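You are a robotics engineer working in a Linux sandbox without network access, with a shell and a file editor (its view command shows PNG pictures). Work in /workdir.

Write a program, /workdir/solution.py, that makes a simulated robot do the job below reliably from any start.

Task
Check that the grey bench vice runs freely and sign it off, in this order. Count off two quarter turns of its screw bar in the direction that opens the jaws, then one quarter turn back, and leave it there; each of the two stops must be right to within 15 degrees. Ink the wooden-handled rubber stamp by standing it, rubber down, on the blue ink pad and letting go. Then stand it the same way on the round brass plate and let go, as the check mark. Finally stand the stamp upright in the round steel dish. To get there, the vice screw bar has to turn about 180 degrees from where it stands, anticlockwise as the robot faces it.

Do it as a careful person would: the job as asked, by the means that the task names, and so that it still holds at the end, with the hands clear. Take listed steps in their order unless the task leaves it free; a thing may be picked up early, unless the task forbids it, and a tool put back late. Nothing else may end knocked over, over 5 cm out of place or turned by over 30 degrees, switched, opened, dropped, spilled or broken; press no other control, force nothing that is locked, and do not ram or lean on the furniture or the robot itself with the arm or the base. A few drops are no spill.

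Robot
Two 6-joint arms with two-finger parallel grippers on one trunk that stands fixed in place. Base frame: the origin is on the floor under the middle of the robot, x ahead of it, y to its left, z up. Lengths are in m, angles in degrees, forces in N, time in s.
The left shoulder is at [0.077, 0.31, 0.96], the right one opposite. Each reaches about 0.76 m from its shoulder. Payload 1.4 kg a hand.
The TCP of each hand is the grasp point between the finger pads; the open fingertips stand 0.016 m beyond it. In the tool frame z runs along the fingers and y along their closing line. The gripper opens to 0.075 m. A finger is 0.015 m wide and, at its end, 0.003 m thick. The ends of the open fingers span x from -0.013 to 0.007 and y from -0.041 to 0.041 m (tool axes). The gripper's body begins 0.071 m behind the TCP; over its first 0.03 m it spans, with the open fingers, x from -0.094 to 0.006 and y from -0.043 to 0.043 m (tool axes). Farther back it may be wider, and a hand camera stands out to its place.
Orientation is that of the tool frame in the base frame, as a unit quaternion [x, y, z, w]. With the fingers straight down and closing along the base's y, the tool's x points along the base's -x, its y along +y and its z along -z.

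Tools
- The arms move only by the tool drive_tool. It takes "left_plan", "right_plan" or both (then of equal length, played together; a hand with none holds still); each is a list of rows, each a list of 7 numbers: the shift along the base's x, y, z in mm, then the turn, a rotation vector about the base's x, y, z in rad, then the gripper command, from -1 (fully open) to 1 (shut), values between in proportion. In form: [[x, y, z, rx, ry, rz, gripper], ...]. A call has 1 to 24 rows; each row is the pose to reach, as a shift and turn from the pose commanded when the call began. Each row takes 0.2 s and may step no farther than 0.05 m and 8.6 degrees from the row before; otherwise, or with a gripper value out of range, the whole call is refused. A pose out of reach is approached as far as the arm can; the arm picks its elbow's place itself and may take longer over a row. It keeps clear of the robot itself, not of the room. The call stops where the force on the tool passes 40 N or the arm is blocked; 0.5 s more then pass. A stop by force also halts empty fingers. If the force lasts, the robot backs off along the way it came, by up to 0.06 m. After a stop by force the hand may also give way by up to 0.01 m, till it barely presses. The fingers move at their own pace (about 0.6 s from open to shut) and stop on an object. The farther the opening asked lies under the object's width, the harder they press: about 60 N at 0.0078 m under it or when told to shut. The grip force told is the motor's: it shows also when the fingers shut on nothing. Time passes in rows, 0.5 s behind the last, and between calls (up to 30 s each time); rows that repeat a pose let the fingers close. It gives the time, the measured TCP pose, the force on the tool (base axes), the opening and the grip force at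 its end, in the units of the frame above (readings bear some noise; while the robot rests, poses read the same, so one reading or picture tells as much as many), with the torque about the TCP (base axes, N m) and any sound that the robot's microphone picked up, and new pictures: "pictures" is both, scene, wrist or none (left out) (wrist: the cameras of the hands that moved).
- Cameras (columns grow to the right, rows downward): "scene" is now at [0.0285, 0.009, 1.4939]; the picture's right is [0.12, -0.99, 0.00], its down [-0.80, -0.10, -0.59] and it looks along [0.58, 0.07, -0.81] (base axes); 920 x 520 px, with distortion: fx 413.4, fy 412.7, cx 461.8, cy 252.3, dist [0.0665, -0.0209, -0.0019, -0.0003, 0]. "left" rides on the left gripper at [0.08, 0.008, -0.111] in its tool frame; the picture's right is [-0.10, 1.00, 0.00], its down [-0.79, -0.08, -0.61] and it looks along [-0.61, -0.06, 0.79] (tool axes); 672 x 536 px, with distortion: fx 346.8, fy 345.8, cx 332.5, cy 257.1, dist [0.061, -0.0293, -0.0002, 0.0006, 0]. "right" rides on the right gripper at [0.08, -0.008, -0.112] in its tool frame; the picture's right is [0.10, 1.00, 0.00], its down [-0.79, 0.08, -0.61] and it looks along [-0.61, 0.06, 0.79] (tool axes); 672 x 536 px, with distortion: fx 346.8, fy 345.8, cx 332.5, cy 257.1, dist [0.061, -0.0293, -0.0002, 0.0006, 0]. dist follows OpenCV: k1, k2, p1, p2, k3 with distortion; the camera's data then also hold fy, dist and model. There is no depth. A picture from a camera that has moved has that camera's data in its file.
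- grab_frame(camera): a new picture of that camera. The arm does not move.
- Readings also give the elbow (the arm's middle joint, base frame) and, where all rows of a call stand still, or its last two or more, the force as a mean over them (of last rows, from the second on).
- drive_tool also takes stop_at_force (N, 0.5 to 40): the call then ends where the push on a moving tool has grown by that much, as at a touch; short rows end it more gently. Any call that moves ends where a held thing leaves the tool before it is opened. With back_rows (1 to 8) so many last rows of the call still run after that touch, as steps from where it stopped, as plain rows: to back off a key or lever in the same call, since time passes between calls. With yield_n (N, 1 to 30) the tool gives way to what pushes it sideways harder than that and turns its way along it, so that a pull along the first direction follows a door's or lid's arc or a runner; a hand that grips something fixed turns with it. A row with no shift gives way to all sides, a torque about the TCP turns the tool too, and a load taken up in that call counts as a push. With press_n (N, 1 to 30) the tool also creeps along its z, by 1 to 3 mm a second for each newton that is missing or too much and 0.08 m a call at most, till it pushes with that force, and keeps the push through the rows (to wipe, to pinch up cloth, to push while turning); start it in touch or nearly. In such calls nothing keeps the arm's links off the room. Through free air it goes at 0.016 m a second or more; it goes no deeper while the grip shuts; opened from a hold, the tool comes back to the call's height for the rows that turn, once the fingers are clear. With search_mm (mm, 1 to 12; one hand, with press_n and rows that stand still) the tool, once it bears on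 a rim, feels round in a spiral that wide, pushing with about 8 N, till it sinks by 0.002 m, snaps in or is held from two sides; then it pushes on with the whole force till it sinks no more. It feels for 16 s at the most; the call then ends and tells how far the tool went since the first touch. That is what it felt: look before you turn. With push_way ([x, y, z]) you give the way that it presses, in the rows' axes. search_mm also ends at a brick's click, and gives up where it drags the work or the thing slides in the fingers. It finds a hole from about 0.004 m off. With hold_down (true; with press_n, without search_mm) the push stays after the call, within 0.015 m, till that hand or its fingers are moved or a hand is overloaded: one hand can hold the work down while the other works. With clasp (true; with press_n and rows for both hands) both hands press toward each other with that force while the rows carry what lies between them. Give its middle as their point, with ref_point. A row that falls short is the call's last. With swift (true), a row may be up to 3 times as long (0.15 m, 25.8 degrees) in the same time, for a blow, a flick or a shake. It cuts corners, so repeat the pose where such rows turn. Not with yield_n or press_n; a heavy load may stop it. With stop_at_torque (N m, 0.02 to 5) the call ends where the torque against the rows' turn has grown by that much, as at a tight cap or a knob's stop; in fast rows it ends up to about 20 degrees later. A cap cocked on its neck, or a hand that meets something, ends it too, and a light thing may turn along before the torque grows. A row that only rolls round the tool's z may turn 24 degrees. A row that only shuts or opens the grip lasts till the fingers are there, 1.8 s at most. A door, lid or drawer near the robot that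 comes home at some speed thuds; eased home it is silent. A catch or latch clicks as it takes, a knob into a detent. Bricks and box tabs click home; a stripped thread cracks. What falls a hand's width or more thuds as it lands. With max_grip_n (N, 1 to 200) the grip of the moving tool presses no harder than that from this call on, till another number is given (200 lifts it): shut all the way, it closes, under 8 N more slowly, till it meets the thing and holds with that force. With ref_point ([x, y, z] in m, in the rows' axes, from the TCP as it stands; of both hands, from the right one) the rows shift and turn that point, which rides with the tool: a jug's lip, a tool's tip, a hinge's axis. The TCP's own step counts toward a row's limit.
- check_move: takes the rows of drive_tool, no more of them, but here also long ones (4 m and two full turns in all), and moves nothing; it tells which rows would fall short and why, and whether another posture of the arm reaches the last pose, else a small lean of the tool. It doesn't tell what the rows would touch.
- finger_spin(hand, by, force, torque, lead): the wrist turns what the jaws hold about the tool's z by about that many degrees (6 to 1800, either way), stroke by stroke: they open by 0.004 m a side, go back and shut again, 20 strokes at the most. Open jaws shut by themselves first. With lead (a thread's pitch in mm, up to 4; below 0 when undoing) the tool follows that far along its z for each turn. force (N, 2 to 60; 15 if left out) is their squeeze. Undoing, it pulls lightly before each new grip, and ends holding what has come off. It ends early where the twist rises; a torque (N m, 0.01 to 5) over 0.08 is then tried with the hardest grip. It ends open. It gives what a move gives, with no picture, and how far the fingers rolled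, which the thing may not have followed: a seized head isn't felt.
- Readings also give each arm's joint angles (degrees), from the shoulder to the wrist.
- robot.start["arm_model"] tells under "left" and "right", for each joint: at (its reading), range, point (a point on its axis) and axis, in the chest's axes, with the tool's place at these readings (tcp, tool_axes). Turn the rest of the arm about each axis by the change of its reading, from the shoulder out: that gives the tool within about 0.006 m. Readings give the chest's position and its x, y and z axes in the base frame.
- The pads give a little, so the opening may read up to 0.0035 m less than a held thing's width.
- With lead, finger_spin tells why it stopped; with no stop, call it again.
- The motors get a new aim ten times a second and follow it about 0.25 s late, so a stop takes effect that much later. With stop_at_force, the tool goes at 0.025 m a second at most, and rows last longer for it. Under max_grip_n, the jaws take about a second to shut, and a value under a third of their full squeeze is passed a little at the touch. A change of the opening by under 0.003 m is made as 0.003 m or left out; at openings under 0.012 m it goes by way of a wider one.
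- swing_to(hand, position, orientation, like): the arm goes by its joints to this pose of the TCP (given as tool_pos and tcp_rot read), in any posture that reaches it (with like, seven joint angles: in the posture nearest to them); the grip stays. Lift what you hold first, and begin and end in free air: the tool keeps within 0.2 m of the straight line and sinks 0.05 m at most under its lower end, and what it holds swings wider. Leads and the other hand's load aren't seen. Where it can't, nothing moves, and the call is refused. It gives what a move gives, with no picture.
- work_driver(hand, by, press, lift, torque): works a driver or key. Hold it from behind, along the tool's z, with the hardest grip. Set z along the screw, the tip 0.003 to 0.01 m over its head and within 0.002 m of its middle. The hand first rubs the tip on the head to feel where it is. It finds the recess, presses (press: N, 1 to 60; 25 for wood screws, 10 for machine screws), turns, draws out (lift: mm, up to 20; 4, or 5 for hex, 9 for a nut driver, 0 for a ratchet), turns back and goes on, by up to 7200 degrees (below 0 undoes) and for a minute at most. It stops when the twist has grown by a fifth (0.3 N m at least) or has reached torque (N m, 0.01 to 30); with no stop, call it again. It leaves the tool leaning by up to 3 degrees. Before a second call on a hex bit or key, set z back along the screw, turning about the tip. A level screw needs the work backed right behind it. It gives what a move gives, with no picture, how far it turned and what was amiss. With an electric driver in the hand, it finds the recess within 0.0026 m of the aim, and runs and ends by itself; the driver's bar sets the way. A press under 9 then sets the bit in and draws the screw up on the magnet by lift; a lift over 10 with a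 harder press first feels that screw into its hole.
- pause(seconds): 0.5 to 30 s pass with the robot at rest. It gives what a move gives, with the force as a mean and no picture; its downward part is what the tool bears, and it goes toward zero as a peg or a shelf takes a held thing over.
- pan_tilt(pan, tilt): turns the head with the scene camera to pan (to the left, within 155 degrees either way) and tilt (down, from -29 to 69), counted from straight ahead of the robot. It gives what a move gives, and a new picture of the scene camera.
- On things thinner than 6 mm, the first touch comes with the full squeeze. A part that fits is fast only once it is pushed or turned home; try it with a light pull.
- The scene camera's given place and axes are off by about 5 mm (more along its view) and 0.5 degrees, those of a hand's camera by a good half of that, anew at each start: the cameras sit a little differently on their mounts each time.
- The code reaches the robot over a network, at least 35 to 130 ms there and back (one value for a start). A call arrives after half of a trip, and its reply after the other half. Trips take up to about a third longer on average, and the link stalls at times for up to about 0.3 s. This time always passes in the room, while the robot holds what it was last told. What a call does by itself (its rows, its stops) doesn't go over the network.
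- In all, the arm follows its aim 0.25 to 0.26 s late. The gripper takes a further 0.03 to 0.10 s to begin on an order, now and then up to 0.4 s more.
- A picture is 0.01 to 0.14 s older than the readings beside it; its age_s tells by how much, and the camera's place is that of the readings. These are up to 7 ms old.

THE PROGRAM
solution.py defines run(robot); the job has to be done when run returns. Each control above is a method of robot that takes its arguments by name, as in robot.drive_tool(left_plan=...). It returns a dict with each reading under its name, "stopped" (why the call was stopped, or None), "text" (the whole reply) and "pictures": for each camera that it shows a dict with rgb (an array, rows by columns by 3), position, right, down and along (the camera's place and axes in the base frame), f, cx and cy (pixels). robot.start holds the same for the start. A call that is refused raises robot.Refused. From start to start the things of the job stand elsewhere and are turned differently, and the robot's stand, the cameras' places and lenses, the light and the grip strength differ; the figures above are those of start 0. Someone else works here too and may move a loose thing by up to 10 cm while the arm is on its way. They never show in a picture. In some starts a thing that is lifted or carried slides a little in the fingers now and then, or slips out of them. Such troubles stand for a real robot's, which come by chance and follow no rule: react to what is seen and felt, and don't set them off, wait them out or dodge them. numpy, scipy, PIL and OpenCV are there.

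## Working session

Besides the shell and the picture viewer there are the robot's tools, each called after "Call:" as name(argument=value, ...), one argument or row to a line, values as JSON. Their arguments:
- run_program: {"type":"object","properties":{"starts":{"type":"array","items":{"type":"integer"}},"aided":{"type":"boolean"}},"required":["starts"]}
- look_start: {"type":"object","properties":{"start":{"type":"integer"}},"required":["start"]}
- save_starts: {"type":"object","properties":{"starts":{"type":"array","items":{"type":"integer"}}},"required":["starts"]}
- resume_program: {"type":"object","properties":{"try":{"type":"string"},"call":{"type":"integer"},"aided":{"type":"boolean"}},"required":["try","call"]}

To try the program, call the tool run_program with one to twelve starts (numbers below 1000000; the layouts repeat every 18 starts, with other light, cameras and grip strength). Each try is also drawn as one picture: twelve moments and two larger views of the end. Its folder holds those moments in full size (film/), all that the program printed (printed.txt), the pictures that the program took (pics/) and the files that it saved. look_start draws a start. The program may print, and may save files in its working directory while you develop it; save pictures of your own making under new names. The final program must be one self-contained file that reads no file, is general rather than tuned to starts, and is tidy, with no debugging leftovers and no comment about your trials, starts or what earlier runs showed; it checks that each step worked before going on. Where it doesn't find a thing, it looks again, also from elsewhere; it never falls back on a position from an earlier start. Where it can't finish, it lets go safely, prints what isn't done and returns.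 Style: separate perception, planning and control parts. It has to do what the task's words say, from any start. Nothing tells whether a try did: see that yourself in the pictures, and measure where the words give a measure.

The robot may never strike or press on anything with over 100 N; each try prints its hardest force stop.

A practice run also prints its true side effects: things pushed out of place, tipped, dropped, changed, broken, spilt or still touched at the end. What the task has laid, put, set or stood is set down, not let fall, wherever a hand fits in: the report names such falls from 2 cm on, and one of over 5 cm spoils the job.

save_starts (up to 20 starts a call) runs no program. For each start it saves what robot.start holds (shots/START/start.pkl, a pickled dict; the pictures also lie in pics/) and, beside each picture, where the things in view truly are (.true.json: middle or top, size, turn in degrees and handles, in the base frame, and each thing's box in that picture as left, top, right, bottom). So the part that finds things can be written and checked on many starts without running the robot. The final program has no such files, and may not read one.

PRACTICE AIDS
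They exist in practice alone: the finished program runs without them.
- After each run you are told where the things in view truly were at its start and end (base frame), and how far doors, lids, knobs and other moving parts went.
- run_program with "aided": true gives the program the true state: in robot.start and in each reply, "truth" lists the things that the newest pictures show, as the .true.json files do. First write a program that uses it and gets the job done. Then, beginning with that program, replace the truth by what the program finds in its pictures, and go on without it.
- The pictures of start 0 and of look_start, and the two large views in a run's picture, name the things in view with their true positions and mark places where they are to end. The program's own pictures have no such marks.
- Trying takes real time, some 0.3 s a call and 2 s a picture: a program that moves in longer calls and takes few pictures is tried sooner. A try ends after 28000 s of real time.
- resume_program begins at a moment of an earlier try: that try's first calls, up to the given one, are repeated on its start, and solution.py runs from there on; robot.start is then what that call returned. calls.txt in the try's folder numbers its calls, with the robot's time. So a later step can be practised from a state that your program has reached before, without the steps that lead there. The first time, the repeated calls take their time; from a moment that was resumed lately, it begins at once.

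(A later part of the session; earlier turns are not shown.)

```bash
cd /workdir && wc -l dev/a_head.py dev/b_see.py dev/c_plan.py dev/d_arm.py dev/e_job.py && cat dev/a_head.py && cat build.sh && ls runs
```

```text
  128 dev/a_head.py
  360 dev/b_see.py
  302 dev/c_plan.py
  254 dev/d_arm.py
   77 dev/e_job.py
 1121 total
"""Check the bench vice and sign it off with the rubber stamp.

The vice's screw bar is pinched at one end and cranked half a turn anticlockwise and a
quarter turn back. The stamp is then stood on the ink pad, on the brass plate and in the
steel dish. The head camera finds the things; the hand cameras guide every grasp and
every setting down. Lengths are in metres and angles in degrees, in the base frame.
"""
from contextlib import suppress
from dataclasses import dataclass, field, replace

import cv2
import numpy as np
from scipy.spatial import cKDTree
from scipy.spatial.transform import Rotation

# ======================================================================================
# The things of the job
# ======================================================================================

BENCH_Z = 0.85
WORK_AREA = ((0.28, 0.86), (-0.62, 0.42))        # x and y limits of the search

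HUB_Z = BENCH_Z + 0.046                          # axis of the vice screw
BAR_BALL = 0.076                                 # from the hub to the middle of an end ball
BENCH_CORNER = (0.065, 0.10)                     # the bench's front left corner, from the hub

KNOB_Z = 0.062                                   # from the stamp's rubber to its knob's middle
STAMP_RADIUS = 0.035                             # of the circle round its block

PAD_RADIUS, PAD_Z = 0.125, BENCH_Z + 0.014       # the radius takes in the open lid
PLATE_RADIUS, PLATE_Z = 0.050, BENCH_Z + 0.009
DISH_RADIUS, DISH_RIM_Z, DISH_FLOOR_Z = 0.074, BENCH_Z + 0.042, BENCH_Z + 0.014

UP = np.array([0.0, 0.0, 1.0])


class Trouble(Exception):
    """A step did not work; the message says which."""


# ======================================================================================
# Geometry
# ======================================================================================

def unit(v):
    v = np.asarray(v, float)
    return v / np.maximum(np.linalg.norm(v, axis=-1, keepdims=True), 1e-12)


def turn(vector):
    """Rotation matrix of a rotation vector in radians."""
    return Rotation.from_rotvec(vector).as_matrix()


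def turn_of(matrix):
    return Rotation.from_matrix(matrix).as_rotvec()


def about(axis, degrees):
    return turn(np.radians(degrees)[..., None] * np.asarray(axis, float))


def wrap(degrees, period=360.0):
    return (degrees + period / 2) % period - period / 2


def tool_axes(heading, tilt):
    """Fingers tilted from straight down toward a heading, their closing line level."""
    return about(UP, heading) @ about([0, -1, 0], tilt) @ np.diag([-1.0, 1.0, -1.0])


@dataclass(frozen=True)
class Pose:
    """A place p and axes R (as columns). Either may be a stack of several."""
    p: np.ndarray
    R: np.ndarray = field(default_factory=lambda: np.eye(3))

    def __matmul__(self, other):
        return Pose(self.p + self.R @ other.p, self.R @ other.R)

    def inverse(self):
        return Pose(-self.R.T @ self.p, self.R.T)

    def carry(self, points):
        """Points of this frame, in the frame that it stands in."""
        return self.p + np.asarray(points, float) @ self.R.T

    def shifted(self, by):
        return Pose(self.p + by, self.R)

    def backed(self, distance):
        return Pose(self.p - distance * self.R[..., 2], self.R)

    def toward(self, other, share):
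        return Pose(self.p + share * (other.p - self.p),
                    turn(share * turn_of(other.R @ self.R.T)) @ self.R)

    def distance(self, other):
        """How far two poses are apart; a turn counts by what it does at 5 cm."""
        return max(np.linalg.norm(self.p - other.p), 0.05 * np.linalg.norm(turn_of(other.R @ self.R.T)))

    @property
    def yaw(self):
        return float(np.degrees(np.arctan2(self.R[1, 0] - self.R[0, 1], self.R[0, 0] + self.R[1, 1])))

    @property
    def lean(self):
        return float(np.degrees(np.arccos(np.clip(self.R[2, 2], -1, 1))))


def standing(x, y, z, yaw=0.0):
    return Pose(np.array([x, y, z], float), about(UP, yaw))


@dataclass
class Layout:
    """Where the things are. Pad, plate and dish are given by the surface to stand on."""
    vice: Pose = None
    bar: float = None                # the screw bar's angle, anticlockwise from level
    stamp: Pose = None
    pad: Pose = None
    plate: Pose = None
    dish: Pose = None
    bare: np.ndarray = None          # spots of the bench with room for the stamp
    clutter: cKDTree = None          # x and y of whatever else is on the bench
    missed: tuple = ()               # places of the stamp and tool axes at which a grasp failed


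#!/bin/sh
# build.sh [dev]
cd /workdir && cat dev/a_head.py dev/b_see.py dev/c_plan.py dev/d_arm.py dev/e_job.py > solution.py
[ "$1" = dev ] && cat dev/rec.py >> solution.py
python3 -c "import runpy; runpy.run_path('solution.py')" && wc -l solution.py
002_start0
003_start0
004_start9
005_start0
005_start5
006_start12
006_start17
006_start2
006_start4
006_start7
006_start8
007_start0
008_start2
008_start8
009_start14
009_start17
009_start2
009_start5
010_start14
010_start2
011_start14
011_start2
012_start17
013_start14
013_start17
014_start19
014_start21
014_start24
014_start28
014_start29
014_start31
014_start33
014_start34
015_start100
015_start101
015_start102
015_start103
015_start104
015_start105
015_start106
015_start107
015_start108
015_start109
015_start110
015_start111
016_start120
016_start122
016_start128
016_start131
016_start202
016_start203
016_start204
016_start205
```

```bash
cd /workdir && cat dev/e_job.py
```

```text
class Job:
    def __init__(self, robot):
        self.robot = robot
        self.arms = {hand: Arm(robot, hand) for hand in ("left", "right")}
        self.models = {hand: arm.model for hand, arm in self.arms.items()}
        self.layout = Layout()

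    def survey(self, find, *needed):
        """Look with the head camera, in one direction after another, till the things are found."""
        for pan, tilt in HEAD_POSES:
            found = find(View(self.robot.pan_tilt(pan=pan, tilt=tilt)["pictures"]["scene"]))
            self.layout = replace(self.layout, **found)
            needed = [name for name in needed if name not in found]
            if not needed:
                return self.layout
        raise Trouble(f"the {needed[0]} can't be found")

    def work_vice(self):
        for arm in self.arms.values():
            arm.follow([arm.aim.shifted(0.10 * UP)])
            arm.travel(park_pose(arm.model))
        layout = self.survey(survey_vice, "vice")
        hand, fingers = plan_crank(self.models, layout.vice)
        crank = Crank(self.arms[hand], fingers, layout.vice, layout.bar)
        try:
            crank.approach()
            stop = 0.25 * layout.bar + 0.75 * crank.angle + 180
            crank.turn_to(stop)
            crank.turn_to((stop + crank.angle) / 2 - 90)
        finally:
            crank.arm.withdraw()

    def stand_stamp(self, name):
        """Stand the stamp on the pad, on the plate or in the dish, and see that it stands there."""
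        placed, aligned = False, name == "pad"
        for _ in range(ATTEMPTS):
            layout = self.survey(lambda view: survey_bench(view, self.layout), "stamp", name)
            surface = getattr(layout, name)
            if placed and stands_on(layout.stamp, surface, aligned):
                return
            transfer = plan_transfer(self.models, layout, surface, aligned)
            placed = self.carry_stamp(transfer, SURFACES[name][0] if transfer.final else None) and transfer.final
        raise Trouble(f"the stamp doesn't come to stand on the {name}")

    def carry_stamp(self, transfer, shapes):
        """Carry out one transfer; true if it went through. If not, the stamp is put back."""
        carry = Carry(self.arms[transfer.hand], self.layout, transfer.axes)
        try:
            carry.pick_up()
            carry.set_down(transfer.goal, shapes)
            return True
        except Trouble as trouble:
            print(f"Looking again: {trouble}.")
            if carry.holding:
                carry.set_down(carry.origin)
            else:
                self.layout.missed += ((self.layout.stamp.p, transfer.axes),)
            return False
        finally:
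            if carry.holding:
                carry.touch_down(carry.stamp.p * [1, 1, 0] + BENCH_Z * UP)
            carry.arm.withdraw()


def run(robot):
    job = Job(robot)
    steps = {"turning the vice's screw bar": job.work_vice,
             "inking the stamp": lambda: job.stand_stamp("pad"),
             "stamping the plate": lambda: job.stand_stamp("plate"),
             "standing the stamp in the dish": lambda: job.stand_stamp("dish")}
    for index, step in enumerate(steps.values()):
        try:
            step()
        except (Trouble, robot.Refused) as trouble:
            print(f"Stopped: {trouble}. Not done: {', '.join(list(steps)[index:])}.")
            return
    print("The vice is checked and signed off.")
```

```bash
cd /workdir && cat dev/d_arm.py
```

```text
# ======================================================================================
# Control
# ======================================================================================

FULL_GAP = 0.075
FULL_GRIP = 200
ATTEMPTS = 7
HEAD_POSES = ((0, 56), (-15, 52), (12, 60), (-30, 60), (0, 45))          # pan and tilt


class Arm:
    """One arm. Keeps track of the commanded pose, which drive_tool's rows start from."""

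    def __init__(self, robot, hand):
        self.robot, self.hand = robot, hand
        self.model = Kinematics(robot.start, hand)
        self.reply = robot.start
        self.aim = self.pose
        self.opening = FULL_GAP

    @property
    def pose(self):
        return Pose(np.array(self.reply[self.hand + "_tool_pos"]),
                    Rotation.from_quat(self.reply[self.hand + "_tcp_rot"]).as_matrix())

    @property
    def gap(self):
        return self.reply[self.hand + "_finger_gap"]

    def follow(self, poses, step=0.04, hold=0, **options):
        """Go through the poses in straight lines, in steps of a given length."""
        way = [self.aim]
        for pose in poses:
            begin = way[-1]
            count = int(np.ceil(max(np.linalg.norm(pose.p - begin.p) / step,
                                    np.linalg.norm(turn_of(pose.R @ begin.R.T)) / (3.3 * step), 1e-6)))
            way += [begin.toward(pose, k / count) for k in range(1, count + 1)]
        way = way[1:] + way[-1:] * hold
        for first in range(0, len(way), 24):
            part = way[first:first + 24]
            rows = [[*(1000 * (pose.p - self.aim.p)).tolist(), *turn_of(pose.R @ self.aim.R.T).tolist(),
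                     1 - 2 * self.opening / FULL_GAP] for pose in part]
            self.reply = self.robot.drive_tool(**{self.hand + "_plan": rows}, **options)
            stopped, short = self.reply["stopped"], "out of reach" in self.reply["text"]
            if short:
                self.rest_at(self.pose)
            if stopped or short:
                self.aim = self.pose
                raise Trouble(stopped or f"a pose is out of the {self.hand} hand's reach")
            self.aim = part[-1]

    def rest_at(self, pose):
        """Set the commanded pose outright."""
        with suppress(self.robot.Refused):
            self.reply = self.robot.swing_to(hand=self.hand, position=pose.p.tolist(),
                                             orientation=Rotation.from_matrix(pose.R).as_quat().tolist(),
                                             like=self.reply[self.hand + "_joint angles"])

    def reach(self, pose, within, step=0.02, tries=5, **options):
        """Go to a pose, taking up the joints' friction and sag till the readings are there."""
        for _ in range(tries):
            if self.pose.distance(pose) < within:
                return
            self.follow([self.model.lead(pose, self.aim, self.pose)], step, **options)
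            step = min(step, 0.008)

    def travel(self, pose):
        self.follow(self.model.sweep(self.aim, pose))

    def set_fingers(self, opening, **options):
        self.opening = opening
        with suppress(Trouble):
            self.follow([self.aim], hold=3, **options)

    def look(self):
        self.follow([self.aim], pictures="wrist")
        return View(self.reply["pictures"][self.hand])

    def withdraw(self):
        """Draw the empty hand back and up, and out of the head camera's view."""
        if self.aim.p[2] < TRAVEL_Z - 0.02:
            try:
                self.follow([overhead(self.aim)], step=0.025)
            except Trouble:
                self.follow([self.aim.shifted((TRAVEL_Z - self.aim.p[2]) * UP)], step=0.025)
        self.opening = FULL_GAP
        self.travel(park_pose(self.model))


class Crank:
    """Turns the screw bar by the ball at one of its ends."""
    OPENING, SQUEEZE, PUSH = 0.04, 20, 25

    def __init__(self, arm, fingers, vice, angle):
        self.arm, self.fingers, self.vice = arm, fingers, vice
        self.felt = vice             # where the arm's own readings put the vice
        self.angle = angle           # of the bar, counted on through whole turns
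        self.end = 0.0               # what the slope of the end in use lacks of that angle

    def approach(self):
        self.arm.opening = self.OPENING
        self.arm.travel(overhead(bar_lookouts(self.arm.model, self.vice, self.angle - self.end)[0]))
        self.sight()

    def sight(self):
        """Measure the bar's angle, and the way to the vice, with the hand's camera."""
        for lookout in bar_lookouts(self.arm.model, self.vice, self.angle - self.end):
            with suppress(Trouble):
                self.arm.follow([lookout], step=0.03)
            view = self.arm.look()
            view.hide([self.arm.pose.carry(part) for part in finger_parts(self.arm.gap)])
            seen = locate_bar(view, self.vice, self.angle)
            if seen:
                (vice, self.angle), hand = seen, self.arm.pose.p
                self.felt = Pose(hand + self.vice.R @ vice.R.T @ (vice.p - hand), self.vice.R)
                return
        raise Trouble("the screw bar can't be made out")

    def turn_to(self, goal):
        way = np.sign(goal - self.angle)
        for _ in range(ATTEMPTS):
            slope = self.angle - self.end
            if not SLOPES[0] <= goal - self.end <= SLOPES[1] and SLOPES[0] <= slope - 180 * way <= SLOPES[1]:
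                self.end += 180 * way
                self.sight()
            self.stroke(np.clip(goal - self.end, *SLOPES))
            self.sight()
            if -9 < way * (goal - self.angle) < 6:
                return
        raise Trouble("the screw bar doesn't come to its stop")

    def stroke(self, goal):
        """Pinch the bar's end, lead it round to a slope, let go and back off."""
        arm, start = self.arm, self.angle - self.end
        arm.follow([self.grasp(start).backed(0.04)], step=0.03)
        try:
            arm.reach(self.grasp(start), 0.002, step=0.015, stop_at_force=self.PUSH)
            arm.set_fingers(0.0, max_grip_n=self.SQUEEZE)
            for slopes in np.array_split(np.linspace(start, goal, int(abs(goal - start) / 5) + 2)[1:],
                                         int(abs(goal - start) / 100) + 1):
                self.lead(slopes)
            for _ in range(2):
                lag = goal - (self.angle - self.end)
                if 1.5 < np.sign(goal - start) * lag < 12:
                    slopes = slopes[-1:] + lag
                    self.lead(slopes)
        except Trouble as trouble:
            print(f"Taking the screw bar anew: {trouble}.")
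        arm.set_fingers(self.OPENING, max_grip_n=FULL_GRIP)
        arm.follow([self.grasp(self.angle - self.end).backed(0.04)], step=0.015)

    def lead(self, slopes):
        if not 0.006 < self.arm.gap < 0.016:
            raise Trouble("it isn't between the pads")
        try:
            self.arm.follow([self.grasp(slope) for slope in slopes], stop_at_force=self.PUSH)
        finally:
            ball = self.felt.inverse().carry(self.arm.pose.carry(BALL_IN_HAND))
            self.angle = self.end + 90 + np.degrees(np.arctan2(ball[1], ball[2]))

    def grasp(self, slope):
        return bar_grasp(self.felt, slope, self.fingers)


class Carry:
    """Takes the stamp by its knob and stands it somewhere else."""

    def __init__(self, arm, layout, axes):
        self.arm, self.layout = arm, layout
        self.axes = axes             # the tool's axes that keep the stamp as it is meant to be
        self.held = None             # the stamp's pose in the hand
        self.origin = None           # where the stamp stood
        self.bias = None             # by how much the arm's own readings put things too high

    @property
    def holding(self):
        return self.held is not None and 0.012 < self.arm.gap < 0.04

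    @property
    def stamp(self):
        return self.arm.pose @ self.held

    def pick_up(self):
        arm, stamp = self.arm, self.layout.stamp

        def grasp():
            return knob_grasp(stamp.carry(KNOB_Z * UP), self.axes)

        def seen(spread):
            pose = locate(arm.look(), STAMP, stamp, spread, 0.40)
            if pose is None:
                raise Trouble("the stamp isn't where it was")
            return pose

        arm.travel(overhead(grasp()))
        arm.follow([grasp().backed(STANDOFF)])
        stamp = seen(ROUGHLY)
        arm.follow([grasp().backed(0.045), grasp()], step=0.02)
        arm.reach(grasp(), 0.004, step=0.008)
        stamp = seen(CLOSELY)
        arm.reach(grasp(), 0.002, step=0.008)
        arm.set_fingers(0.0)
        self.bias = (stamp.p[2] - self.layout.stamp.p[2]) * UP
        self.origin, self.held = stamp.shifted(-self.bias), arm.pose.inverse() @ stamp
        if not self.holding:
            raise Trouble("the fingers missed the knob")

    def bring(self, foot, within, **how):
        """Move the stamp's rubber to a point."""
        self.arm.reach(Pose(foot - self.axes @ self.held.p, self.axes), within, **how)
        if not self.holding:
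            raise Trouble("the stamp slipped out of the fingers")

    def set_down(self, goal, shapes=None):
        """Stand the stamp at a goal. With shapes, the goal is the middle of a surface that looks so."""
        height = carry_height(self.layout, self.stamp.p, goal.p) * UP + self.bias
        self.bring(self.stamp.p * [1, 1, 0] + height, 0.005)
        if self.stamp.p[2] < height[2] - 0.008:
            raise Trouble("the stamp doesn't come up high enough")
        self.axes = about(UP, wrap(goal.yaw - self.stamp.yaw)) @ self.axes
        self.bring(goal.p * [1, 1, 0] + height, 0.006)
        goal = self.sight(goal.shifted(self.bias), shapes, ROUGHLY)
        self.bring(goal.p + (self.stamp.p[2] - goal.p[2]) * UP, 0.008)
        self.bring(goal.p + 0.012 * UP, 0.003, step=0.012)
        goal = self.sight(goal, shapes, CLOSELY)
        self.bring(goal.p + 0.012 * UP, 0.005, step=0.008)
        self.touch_down(goal.p - (0.002 if shapes else 0.006) * UP)

    def sight(self, goal, shapes, spread):
        """Look how the stamp sits in the hand, allow for its lean, and give the goal as it is seen."""
        view = self.arm.look()
        for how in (CLOSELY, LOOSELY):
            stamp = locate(view, STAMP, self.stamp, how, 0.40)
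            if stamp is not None:
                self.held = self.arm.pose.inverse() @ stamp
                break
        if shapes:
            view.hide([self.stamp.carry(part) for part in STAMP_HULL])
            goal = locate(view, shapes, goal, spread, 0.5)
            if goal is None:
                raise Trouble("the place for the stamp isn't where it was")
        lean = np.cross(self.axes @ self.held.R[:, 2], goal.R[:, 2])
        if np.linalg.norm(lean) > np.radians(7):
            self.axes = turn(lean) @ self.axes
        return goal

    def touch_down(self, foot):
        """Lower the stamp till it bears on what is under it, and let go."""
        with suppress(Trouble):
            self.bring(foot, 0.0015, step=0.006, tries=3)
        self.held = None
        self.arm.set_fingers(FULL_GAP)
```

```bash
cd /workdir && cat dev/b_see.py
```

```text
# ======================================================================================
# Perception
# ======================================================================================

# Hue and its tolerance in degrees, and the saturation from which a pixel counts in full.
COLOURS = {"wood": (54.0, 11.0, 0.40), "brass": (82.0, 23.0, 0.36), "felt": (-120.0, 30.0, 0.36)}


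class View:
    """One picture without its distortion and colour cast, and the edges in it.

    Places and directions in the picture are complex numbers: column + 1j * row.
    """

    def __init__(self, picture):
        self.lens = np.array([[picture["f"], 0, picture["cx"]], [0, picture["fy"], picture["cy"]], [0, 0, 1]])
        axes = Rotation.from_matrix(np.column_stack([picture["right"], picture["down"], picture["along"]]))
        self.camera = Pose(np.array(picture["position"], float), axes.as_matrix())
        height, width = picture["rgb"].shape[:2]
        columns, rows = cv2.initUndistortRectifyMap(self.lens, np.array(picture["dist"], float), None,
                                                    self.lens, (width, height), cv2.CV_32FC1)
        self.valid = (np.abs(columns - width / 2) < width / 2 - 3) & (np.abs(rows - height / 2) < height / 2 - 3)
        self.valid[[0, -1]] = self.valid[:, [0, -1]] = False
        rgb = cv2.remap(picture["rgb"].astype(np.float32), columns, rows, cv2.INTER_LINEAR, None, cv2.BORDER_REPLICATE)
        rgb = cv2.GaussianBlur(rgb, (0, 0), 0.7)
        self.grey, logs = rgb.mean(-1), np.log(rgb + 10)
        tint = (logs[..., 0] - logs[..., 1]) + 1j * (logs[..., 1] - logs[..., 2])
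        self.tint = tint - self.colour_cast(tint)
        self.cues = {"light": 2 * np.log(self.grey + 25)}
        for name, (hue, tolerance, full) in COLOURS.items():
            off = wrap(np.degrees(np.angle(self.tint)) - hue) / tolerance
            self.cues[name] = np.clip(np.abs(self.tint) / full * 1.5 - 0.5, 0, 1) * np.clip(1.5 - 1.5 * off ** 2, 0, 1)
        self.fields = {}

    def colour_cast(self, tint):
        """The tint of the grey bench top."""
        spots = self.project(grid(np.arange(0.42, 0.9, 0.004), np.arange(-0.6, 0.4, 0.004), [BENCH_Z]))
        spots = spots[self.read(self.valid, spots)]
        tints, weights = self.read(tint, spots), np.clip(self.read(self.grey, spots) - 20, 0, 80)
        cast = 0j
        for width in (0.2, 0.12, 0.08, 0.06):
            near = weights * np.exp(-np.abs((tints - cast) / width) ** 2)
            cast = np.sum(near * tints) / (np.sum(near) + 1e-6)
        return cast

    def project(self, points):
        seen = (points - self.camera.p) @ (self.camera.R @ self.lens.T)
        return (seen[..., 0] + 1j * seen[..., 1]) / np.maximum(seen[..., 2], 0.01)

    def scale(self, place):
        """Pixels to the metre at a place."""
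        return self.lens[0, 0] / max((place - self.camera.p) @ self.camera.R[:, 2], 0.05)

    @staticmethod
    def read(image, spots):
        return image[np.clip(spots.imag + 0.5, 0, image.shape[0] - 1).astype(np.int32),
                     np.clip(spots.real + 0.5, 0, image.shape[1] - 1).astype(np.int32)]

    def hide(self, parts):
        """Disregard what these convex bodies cover."""
        covered = np.zeros(self.valid.shape, np.uint8)
        for part in parts:
            spots = self.project(part)
            cv2.fillConvexPoly(covered, cv2.convexHull(np.column_stack([spots.real, spots.imag]).astype(np.int32)), 1)
        self.valid &= covered == 0
        self.fields = {}

    def edges(self, cue, blur, spots, normals):
        """How clearly an edge with these outward normals lies at these spots, from -1 to 1.

        A named cue has to fall outward; the cue None takes any edge or line of brightness.
        """
        blur = max(round(2 * blur) / 2, 0.5)
        if (cue, blur) not in self.fields:
            def smooth(image):
                return cv2.GaussianBlur(image.astype(np.float32), (0, 0), blur)

            down, right = np.gradient(smooth(self.cues[cue]) if cue else self.cues["light"])
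            slope = -(right + 1j * down)
            if cue:
                slope *= 2.5 * np.hypot(blur, 1)
                field = slope / np.hypot(np.abs(slope), 0.5)
            else:
                twice = slope ** 2
                field = (smooth(twice.real) + 1j * smooth(twice.imag)) / (smooth(np.abs(twice)) + 0.02 / blur)
            self.fields[cue, blur] = field * self.valid
        return (self.read(self.fields[cue, blur], spots) * np.conj(normals if cue else normals ** 2)).real


def grid(xs, ys, zs):
    return np.stack(np.meshgrid(xs, ys, zs, indexing="ij"), -1).reshape(-1, 3)


def box(x, y, z):
    return grid(x, y, z).astype(float)


def lathe(profile, axis=2, sides=24):
    """Points of a round body; the profile lists pairs of place along the axis and radius."""
    angles = np.arange(sides) * 2 * np.pi / sides
    rings = [np.column_stack([radius * np.cos(angles), radius * np.sin(angles), np.full(sides, at)])
             for at, radius in profile]
    return np.roll(np.concatenate(rings), axis + 1, axis=1)


@dataclass
class Shape:
    """Convex parts, given by their points, whose joint silhouette stands out by a cue.

    Only the stretches of the silhouette between the two heights count.
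    """
    cue: str
    parts: list
    heights: tuple = (-np.inf, np.inf)

    def outline(self, view, pose, step):
        """Points of the silhouette, step pixels apart, in the thing's frame; and their normals."""
        rims = []
        for part in self.parts:
            spots = view.project(pose.carry(part))
            order = cv2.convexHull(np.column_stack([spots.real, spots.imag]).astype(np.float32), returnPoints=False)[:, 0]
            sides = np.roll(spots[order], -1) - spots[order]
            rims.append((part[order], spots[order], np.abs(sides), -1j * sides / (np.abs(sides) + 1e-9)))
        points, normals = [], []
        for index, (corners, _, lengths, outward) in enumerate(rims):
            ends = np.cumsum(lengths)
            at = np.arange(step / 2, ends[-1], step)
            side = np.searchsorted(ends, at)
            share = ((ends[side] - at) / lengths[side])[:, None]
            along = share * corners[side] + (1 - share) * np.roll(corners, -1, 0)[side]
            spots = view.project(pose.carry(along))
            free = (along[:, 2] > self.heights[0]) & (along[:, 2] < self.heights[1])
            for _, others, _, faces in rims[:index] + rims[index + 1:]:
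                free &= ((spots[:, None] + outward[side, None] - others) * np.conj(faces)).real.max(1) > 0
            points.append(along[free])
            normals.append(outward[side][free])
        return np.concatenate(points), np.concatenate(normals)


@dataclass
class Match:
    pose: Pose
    score: float


def search(view, shapes, poses, shifts, step, keep=1):
    """The best matches among the given poses, each tried at all of the shifts."""
    matches = []
    for pose in poses:
        blur, scores, total = 0.6 * step * view.scale(pose.p), 0.0, 0
        for shape in shapes:
            points, normals = shape.outline(view, pose, 2 * blur)
            spots = view.project(pose.carry(points) + shifts[:, None])
            scores, total = scores + view.edges(shape.cue, blur, spots, normals).sum(1), total + len(points)
        matches.append(Match(pose.shifted(shifts[np.argmax(scores)]), scores.max() / total))
    return sorted(matches, key=lambda match: -match.score)[:keep]


def refine(view, shapes, pose, expected, spread, reach):
    """Draw the outlines onto the edges near them.

    The pose is held to the expected one by its spread: x, y, z and the turns about them.
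    """
    spread = np.array([*spread[:3], *np.radians(spread[3:])])
    scale, ticks = view.scale(pose.p), np.linspace(-1, 1, 15)
    for width in np.geomspace(max(reach * scale, 4.0), max(0.0015 * scale, 2.5), 12):
        stiffness = np.diag(spread ** -2.0)
        pull = stiffness @ np.r_[expected.p - pose.p, turn_of(expected.R @ pose.R.T)]
        clear = []
        for shape in shapes:
            points, normals = shape.outline(view, pose, max(0.0015 * scale, 1.5))
            places = pose.carry(points)
            spots = view.project(places)
            found = view.edges(shape.cue, width / 5, spots[:, None] + width * ticks * normals[:, None], normals[:, None])
            votes = np.maximum(found, 0) ** 8 * np.exp(-2 * ticks ** 2) + 1e-12
            offsets = width * (votes @ ticks) / votes.sum(1)
            trust = votes.max(1) ** 0.25 / (1 + (2.5 * offsets / width) ** 2) / (10 * width)
            nudges = [np.broadcast_to(axis, places.shape) for axis in np.eye(3)] + \
                     [np.cross(axis, places - pose.p) for axis in np.eye(3)]
            slopes = np.array([((view.project(places + 1e-4 * nudge) - spots) * np.conj(normals)).real / 1e-4
                               for nudge in nudges])
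            stiffness += (slopes * trust) @ slopes.T
            pull += (slopes * trust) @ offsets
            clear.append(found[:, 3:-3].max(1)[view.read(view.valid, spots)])
        change = np.linalg.solve(stiffness, pull)
        pose = Pose(pose.p + change[:3], turn(change[3:]) @ pose.R)
    clear = np.concatenate(clear)
    return Match(pose, float(np.maximum(clear, 0).sum() / max(len(clear), 50)))


def rounded_block(half_length, half_width, bottom, top, edge):
    return np.concatenate([box([-half_length + a, half_length - a], [-half_width + b, half_width - b], [bottom + c, top - c])
                           for a, b, c in ((0, edge, edge), (edge, 0, edge), (edge, edge, 0))])


STAMP_PARTS = [
    rounded_block(0.0302, 0.0147, 0.004, 0.0174, 0.002), lathe([(0.0174, 0.0084), (0.0358, 0.0067)]),
    lathe([(0.0358, 0.0067), (0.0538, 0.0136), (0.0595, 0.0153), (0.0690, 0.0137), (0.0741, 0.0067), (0.0764, 0.001)])]
STAMP = [Shape("wood", STAMP_PARTS), Shape("light", STAMP_PARTS, (-1, 0.0065)),
         Shape(None, [box([-0.0295, 0.0295], [-0.014, 0.014], [0.0167]), *STAMP_PARTS[1:]])]
STAMP_HULL = [box([-0.035, 0.035], [-0.020, 0.020], [-0.004, 0.023]), lathe([(0.02, 0.012), (0.06, 0.02), (0.082, 0.016)])]
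PAD = [Shape("felt", [box([-0.0492, 0.0492], [-0.0305, 0.0305], [0])])]
PLATE = [Shape("brass", [lathe([(0, 0.0495), (-0.006, 0.0495)], sides=48)])]
DISH = [Shape(None, [lathe([(0.027, DISH_RADIUS)], sides=48)]), Shape("light", [lathe([(0, 0.0617)], sides=48)])]
VICE_PARTS = [
    np.concatenate([box([0.018], [-0.0365, 0.0365], [-0.02, 0.0335]), box([0.0395, 0.07], [-0.0365, 0.0365], [-0.02, 0.078])]),
    box([0.0625, 0.1005], [-0.0735, 0.0735], [0.0535, 0.078]),
    box([0.09, 0.111], [-0.04, 0.04], [-0.02, 0.078]), box([0.09, 0.1805], [-0.036, 0.036], [-0.02, 0.033]),
    np.concatenate([box([0.086, 0.182], [-0.083, 0.083], [-0.046, -0.031]), box([0.074, 0.194], [-0.071, 0.071], [-0.046, -0.031])])]
HUB = lathe([(-0.013, 0.0135), (0.018, 0.0135)], 0)
ROD = lathe([(0.016, 0.004), (0.071, 0.004)], 1, 12)
BALL = lathe([(0.071, 0.003), (0.0745, 0.0056), (0.078, 0.0056), (0.083, 0.001)], 1, 12)
VICE = [Shape(None, VICE_PARTS, (-0.015, 1)), Shape(None, VICE_PARTS, (-1, -0.025)),
        Shape(None, [box([0.0395], [-0.0365, 0.0365], [0.0779, 0.078])]), Shape(None, [HUB])]
BENCH_EDGE = [Shape(None, [box([0.0695, 0.07], [-0.26, -0.09], [BENCH_Z - HUB_Z])])]


def finger_parts(gap):
    """The two fingers in the tool frame, with a little to spare."""
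    finger = np.concatenate([box([-0.014, 0.008], [-0.001, 0.006], [0.018]), box([-0.06, 0.008], [-0.001, 0.044], [-0.065])])
    return [(finger + [0, gap / 2, 0]) * [1, side, 1] for side in (1, -1)]


def bar_shape(angle):
    """The screw bar in the vice's frame, turned anticlockwise from level."""
    spun = Pose(np.zeros(3), about([-1, 0, 0], angle))
    return [Shape(None, [spun.carry(part * [1, end, 1]) for part in (ROD, BALL) for end in (1, -1)])]


# The surfaces that the stamp is stood on: looks, height, and the turns that tell apart.
SURFACES = {"pad": (PAD, PAD_Z, np.arange(0.0, 180.0, 12.0)),
            "plate": (PLATE, PLATE_Z, [0.0]), "dish": (DISH, DISH_FLOOR_Z, [0.0])}

# How far a thing may be from its expected pose: along x, y and z, and turned about them.
RESTING = (0.02, 0.02, 0.0005, 0.3, 0.3, 30.0)
LOOSELY = (0.012, 0.012, 0.012, 6.0, 6.0, 6.0)
ROUGHLY = (0.010, 0.010, 0.008, 3.5, 3.5, 10.0)
CLOSELY = (0.004, 0.004, 0.004, 3.0, 3.0, 4.0)


def find_on_bench(view, shapes, poses, area, step):
    """The best match anywhere in an area for a thing that rests in one of these poses."""
    places = grid(*(np.arange(*limits, step) for limits in area), [0])
    if shapes[0].cue in COLOURS:
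        heart = poses[0].p + poses[0].R[2] @ np.concatenate(shapes[0].parts).mean(0) * UP
        coloured = cv2.blur(view.cues[shapes[0].cue], (int(0.05 * view.scale(heart + places.mean(0))),) * 2)
        places = places[view.read(coloured, view.project(places + heart)) > 0.1]
    tiles = np.floor(places[:, 0] / 0.18) + 100 * np.floor(places[:, 1] / 0.18)
    matches = []
    for tile in np.unique(tiles):
        middle = places[tiles == tile].mean(0)
        matches += search(view, shapes, [pose.shifted(middle) for pose in poses], places[tiles == tile] - middle, step, 2)
    matches = sorted(matches, key=lambda match: -match.score)[:4]
    return max((refine(view, shapes, match.pose, match.pose, RESTING, step) for match in matches),
               key=lambda match: match.score, default=Match(poses[0], 0.0))


def find_near(view, shapes, expected, spread, turns):
    """The best match near an expected pose, as the camera sees it."""
    step, reach, ray = 0.003, 3.5 * spread[0], unit(expected.p - view.camera.p)
    across = np.arange(-reach, reach + step / 2, step)
    sideways = unit(np.cross(ray, UP))
    shifts = grid(across, across, [0]) @ np.array([sideways, np.cross(ray, sideways), ray])
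    poses = [Pose(expected.p + depth * spread[0] * ray, turn(np.radians(vector)) @ expected.R)
             for vector in turns for depth in (-2, -1, 0, 1, 2)]
    matches = [refine(view, shapes, match.pose, expected, spread, 0.005)
               for match in search(view, shapes, poses, shifts, step, keep=5)]
    return max(matches, key=lambda match: match.score - 0.01 * np.sum(((match.pose.p - expected.p) / spread[:3]) ** 2))


def locate(view, shapes, expected, spread, least):
    """The pose of a thing in a close view; None unless it shows clearly where it is expected."""
    axes = np.diag(spread[3:])[np.array(spread[3:]) > 3]
    turns = 1.5 * np.concatenate([np.zeros((1, 3)), axes, -axes])
    match = find_near(view, shapes, expected, spread, turns)
    if np.linalg.norm(match.pose.p - expected.p) > 1.5 * spread[0]:
        match = find_near(view, shapes, Pose(match.pose.p, expected.R), spread, turns)
    near = np.linalg.norm(match.pose.p - expected.p) < 4 * spread[0]
    return match.pose if near and match.score > least else None


def bar_angle(view, vice, expected, within):
    """The bar's angle near an expected one, and by how much it stands out from all others."""
    angles = expected + np.arange(-within, within + 0.5, 1.0)
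    scores = np.array([search(view, bar_shape(angle), [vice], np.zeros((1, 3)), 0.0025)[0].score for angle in angles])
    scores = np.maximum(scores - np.median(scores), 1e-6)
    off = np.abs(wrap(angles - angles[np.argmax(scores)], 180))
    return float(np.average(angles[off < 8], weights=scores[off < 8] ** 2)), scores.max() - scores[off > 14].max()


def locate_bar(view, vice, expected):
    """The vice's pose and the bar's angle in a close view; None if they don't show clearly."""
    for _ in range(3):
        match = max((find_near(view, VICE + BENCH_EDGE + bar_shape(expected + off), vice, LOOSELY, grid([-4, 0, 4], [0], [0]))
                     for off in (-6, -2, 2, 6)), key=lambda match: match.score)
        angle, lead = bar_angle(view, match.pose, expected, 45)
        if abs(angle - expected) < 7:
            return (match.pose, angle) if match.score > 0.38 and lead > 0.1 else None
        expected = angle
    return None


def survey_vice(view):
    """The vice and its bar's angle by name, if the head camera sees them."""
    poses, found = [standing(0, 0, HUB_Z, yaw) for yaw in (-8.0, 0.0, 8.0)], []
    for shapes in (VICE, VICE + bar_shape(0.0)):
        pose = find_on_bench(view, shapes, poses, WORK_AREA, 0.008).pose
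        angle = bar_angle(view, pose, 80.0, 89)[0]
        found.append((refine(view, VICE + bar_shape(angle), pose, pose, RESTING, 0.004), angle))
    match, angle = max(found, key=lambda pair: pair[0].score)
    return {"vice": match.pose, "bar": bar_angle(view, match.pose, angle, 30)[0]} if match.score > 0.54 else {}


def survey_bench(view, known):
    """The loose things that the head camera sees, by name, and the room between them."""
    corner = known.vice.p[:2] + BENCH_CORNER
    area, found = ((corner[0], WORK_AREA[0][1]), (WORK_AREA[1][0], corner[1])), {}
    for name, (shapes, height, yaws) in SURFACES.items():
        match = find_on_bench(view, shapes, [standing(0, 0, height, yaw) for yaw in yaws], area, 0.005)
        if match.score > 0.55:
            found[name] = match.pose
    surfaces = [found.get(name, getattr(known, name)) for name in SURFACES]
    surfaces = [surface for surface in surfaces if surface is not None]
    poses = [standing(0, 0, PLATE_Z, yaw) for yaw in np.arange(0.0, 180.0, 15.0)]
    match = find_on_bench(view, STAMP[:1], poses, area, 0.004)
    stamp = rest_on(view, match.pose, surfaces)
    if surfaces and match.score > (0.6 if stamp.p[2] < BENCH_Z + 0.001 else 0.45):
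        view.hide([stamp.carry(part) for part in STAMP_HULL])
        found["stamp"] = stamp
        found["bare"], found["clutter"] = map_bench(view, area, surfaces + [known.vice.shifted([0.11, 0, 0])])
    return found


def rest_on(view, stamp, surfaces):
    """Slide a stamp along the line of sight onto the surface that it stands on, or the bench."""
    ray = (stamp.p - view.camera.p) / (stamp.p[2] - view.camera.p[2])
    for surface in surfaces:
        rested = stamp.shifted((surface.p[2] - stamp.p[2]) * ray)
        if np.linalg.norm(rested.p - surface.p) < 0.05:
            return rested
    return stamp.shifted((BENCH_Z - stamp.p[2]) * ray)


def map_bench(view, area, things):
    """Spots of the bench that have room for the stamp, and the clutter apart from known things."""
    step = 0.002
    xs, ys = (np.arange(*limits, step) for limits in area)
    places = grid(xs, ys, [BENCH_Z]).reshape(len(xs), len(ys), 3)
    edged = np.hypot(*np.gradient(cv2.GaussianBlur(view.cues["light"], (0, 0), 1.0))) > 0.13
    plain = ~view.read(edged & view.valid, view.project(places))
    plain[[0, -1]] = plain[:, [0, -1]] = False
    apart = np.min([np.linalg.norm((places - thing.p)[..., :2], axis=-1) for thing in things], 0)
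    patches = cv2.connectedComponents(plain.astype(np.uint8), connectivity=4)[1]
    bench = plain & np.isin(patches, patches[apart < 0.07])
    room = step * cv2.distanceTransform(bench.astype(np.uint8), cv2.DIST_L2, 5)
    bare = (room > STAMP_RADIUS + 0.015) & (apart < 0.2)
    clutter = ~bench & (apart > 0.13) & (places[..., 0] > xs[0] + 0.04)
    return places[::10, ::10][bare[::10, ::10]], cKDTree(places[::3, ::3][clutter[::3, ::3]][:, :2])
```

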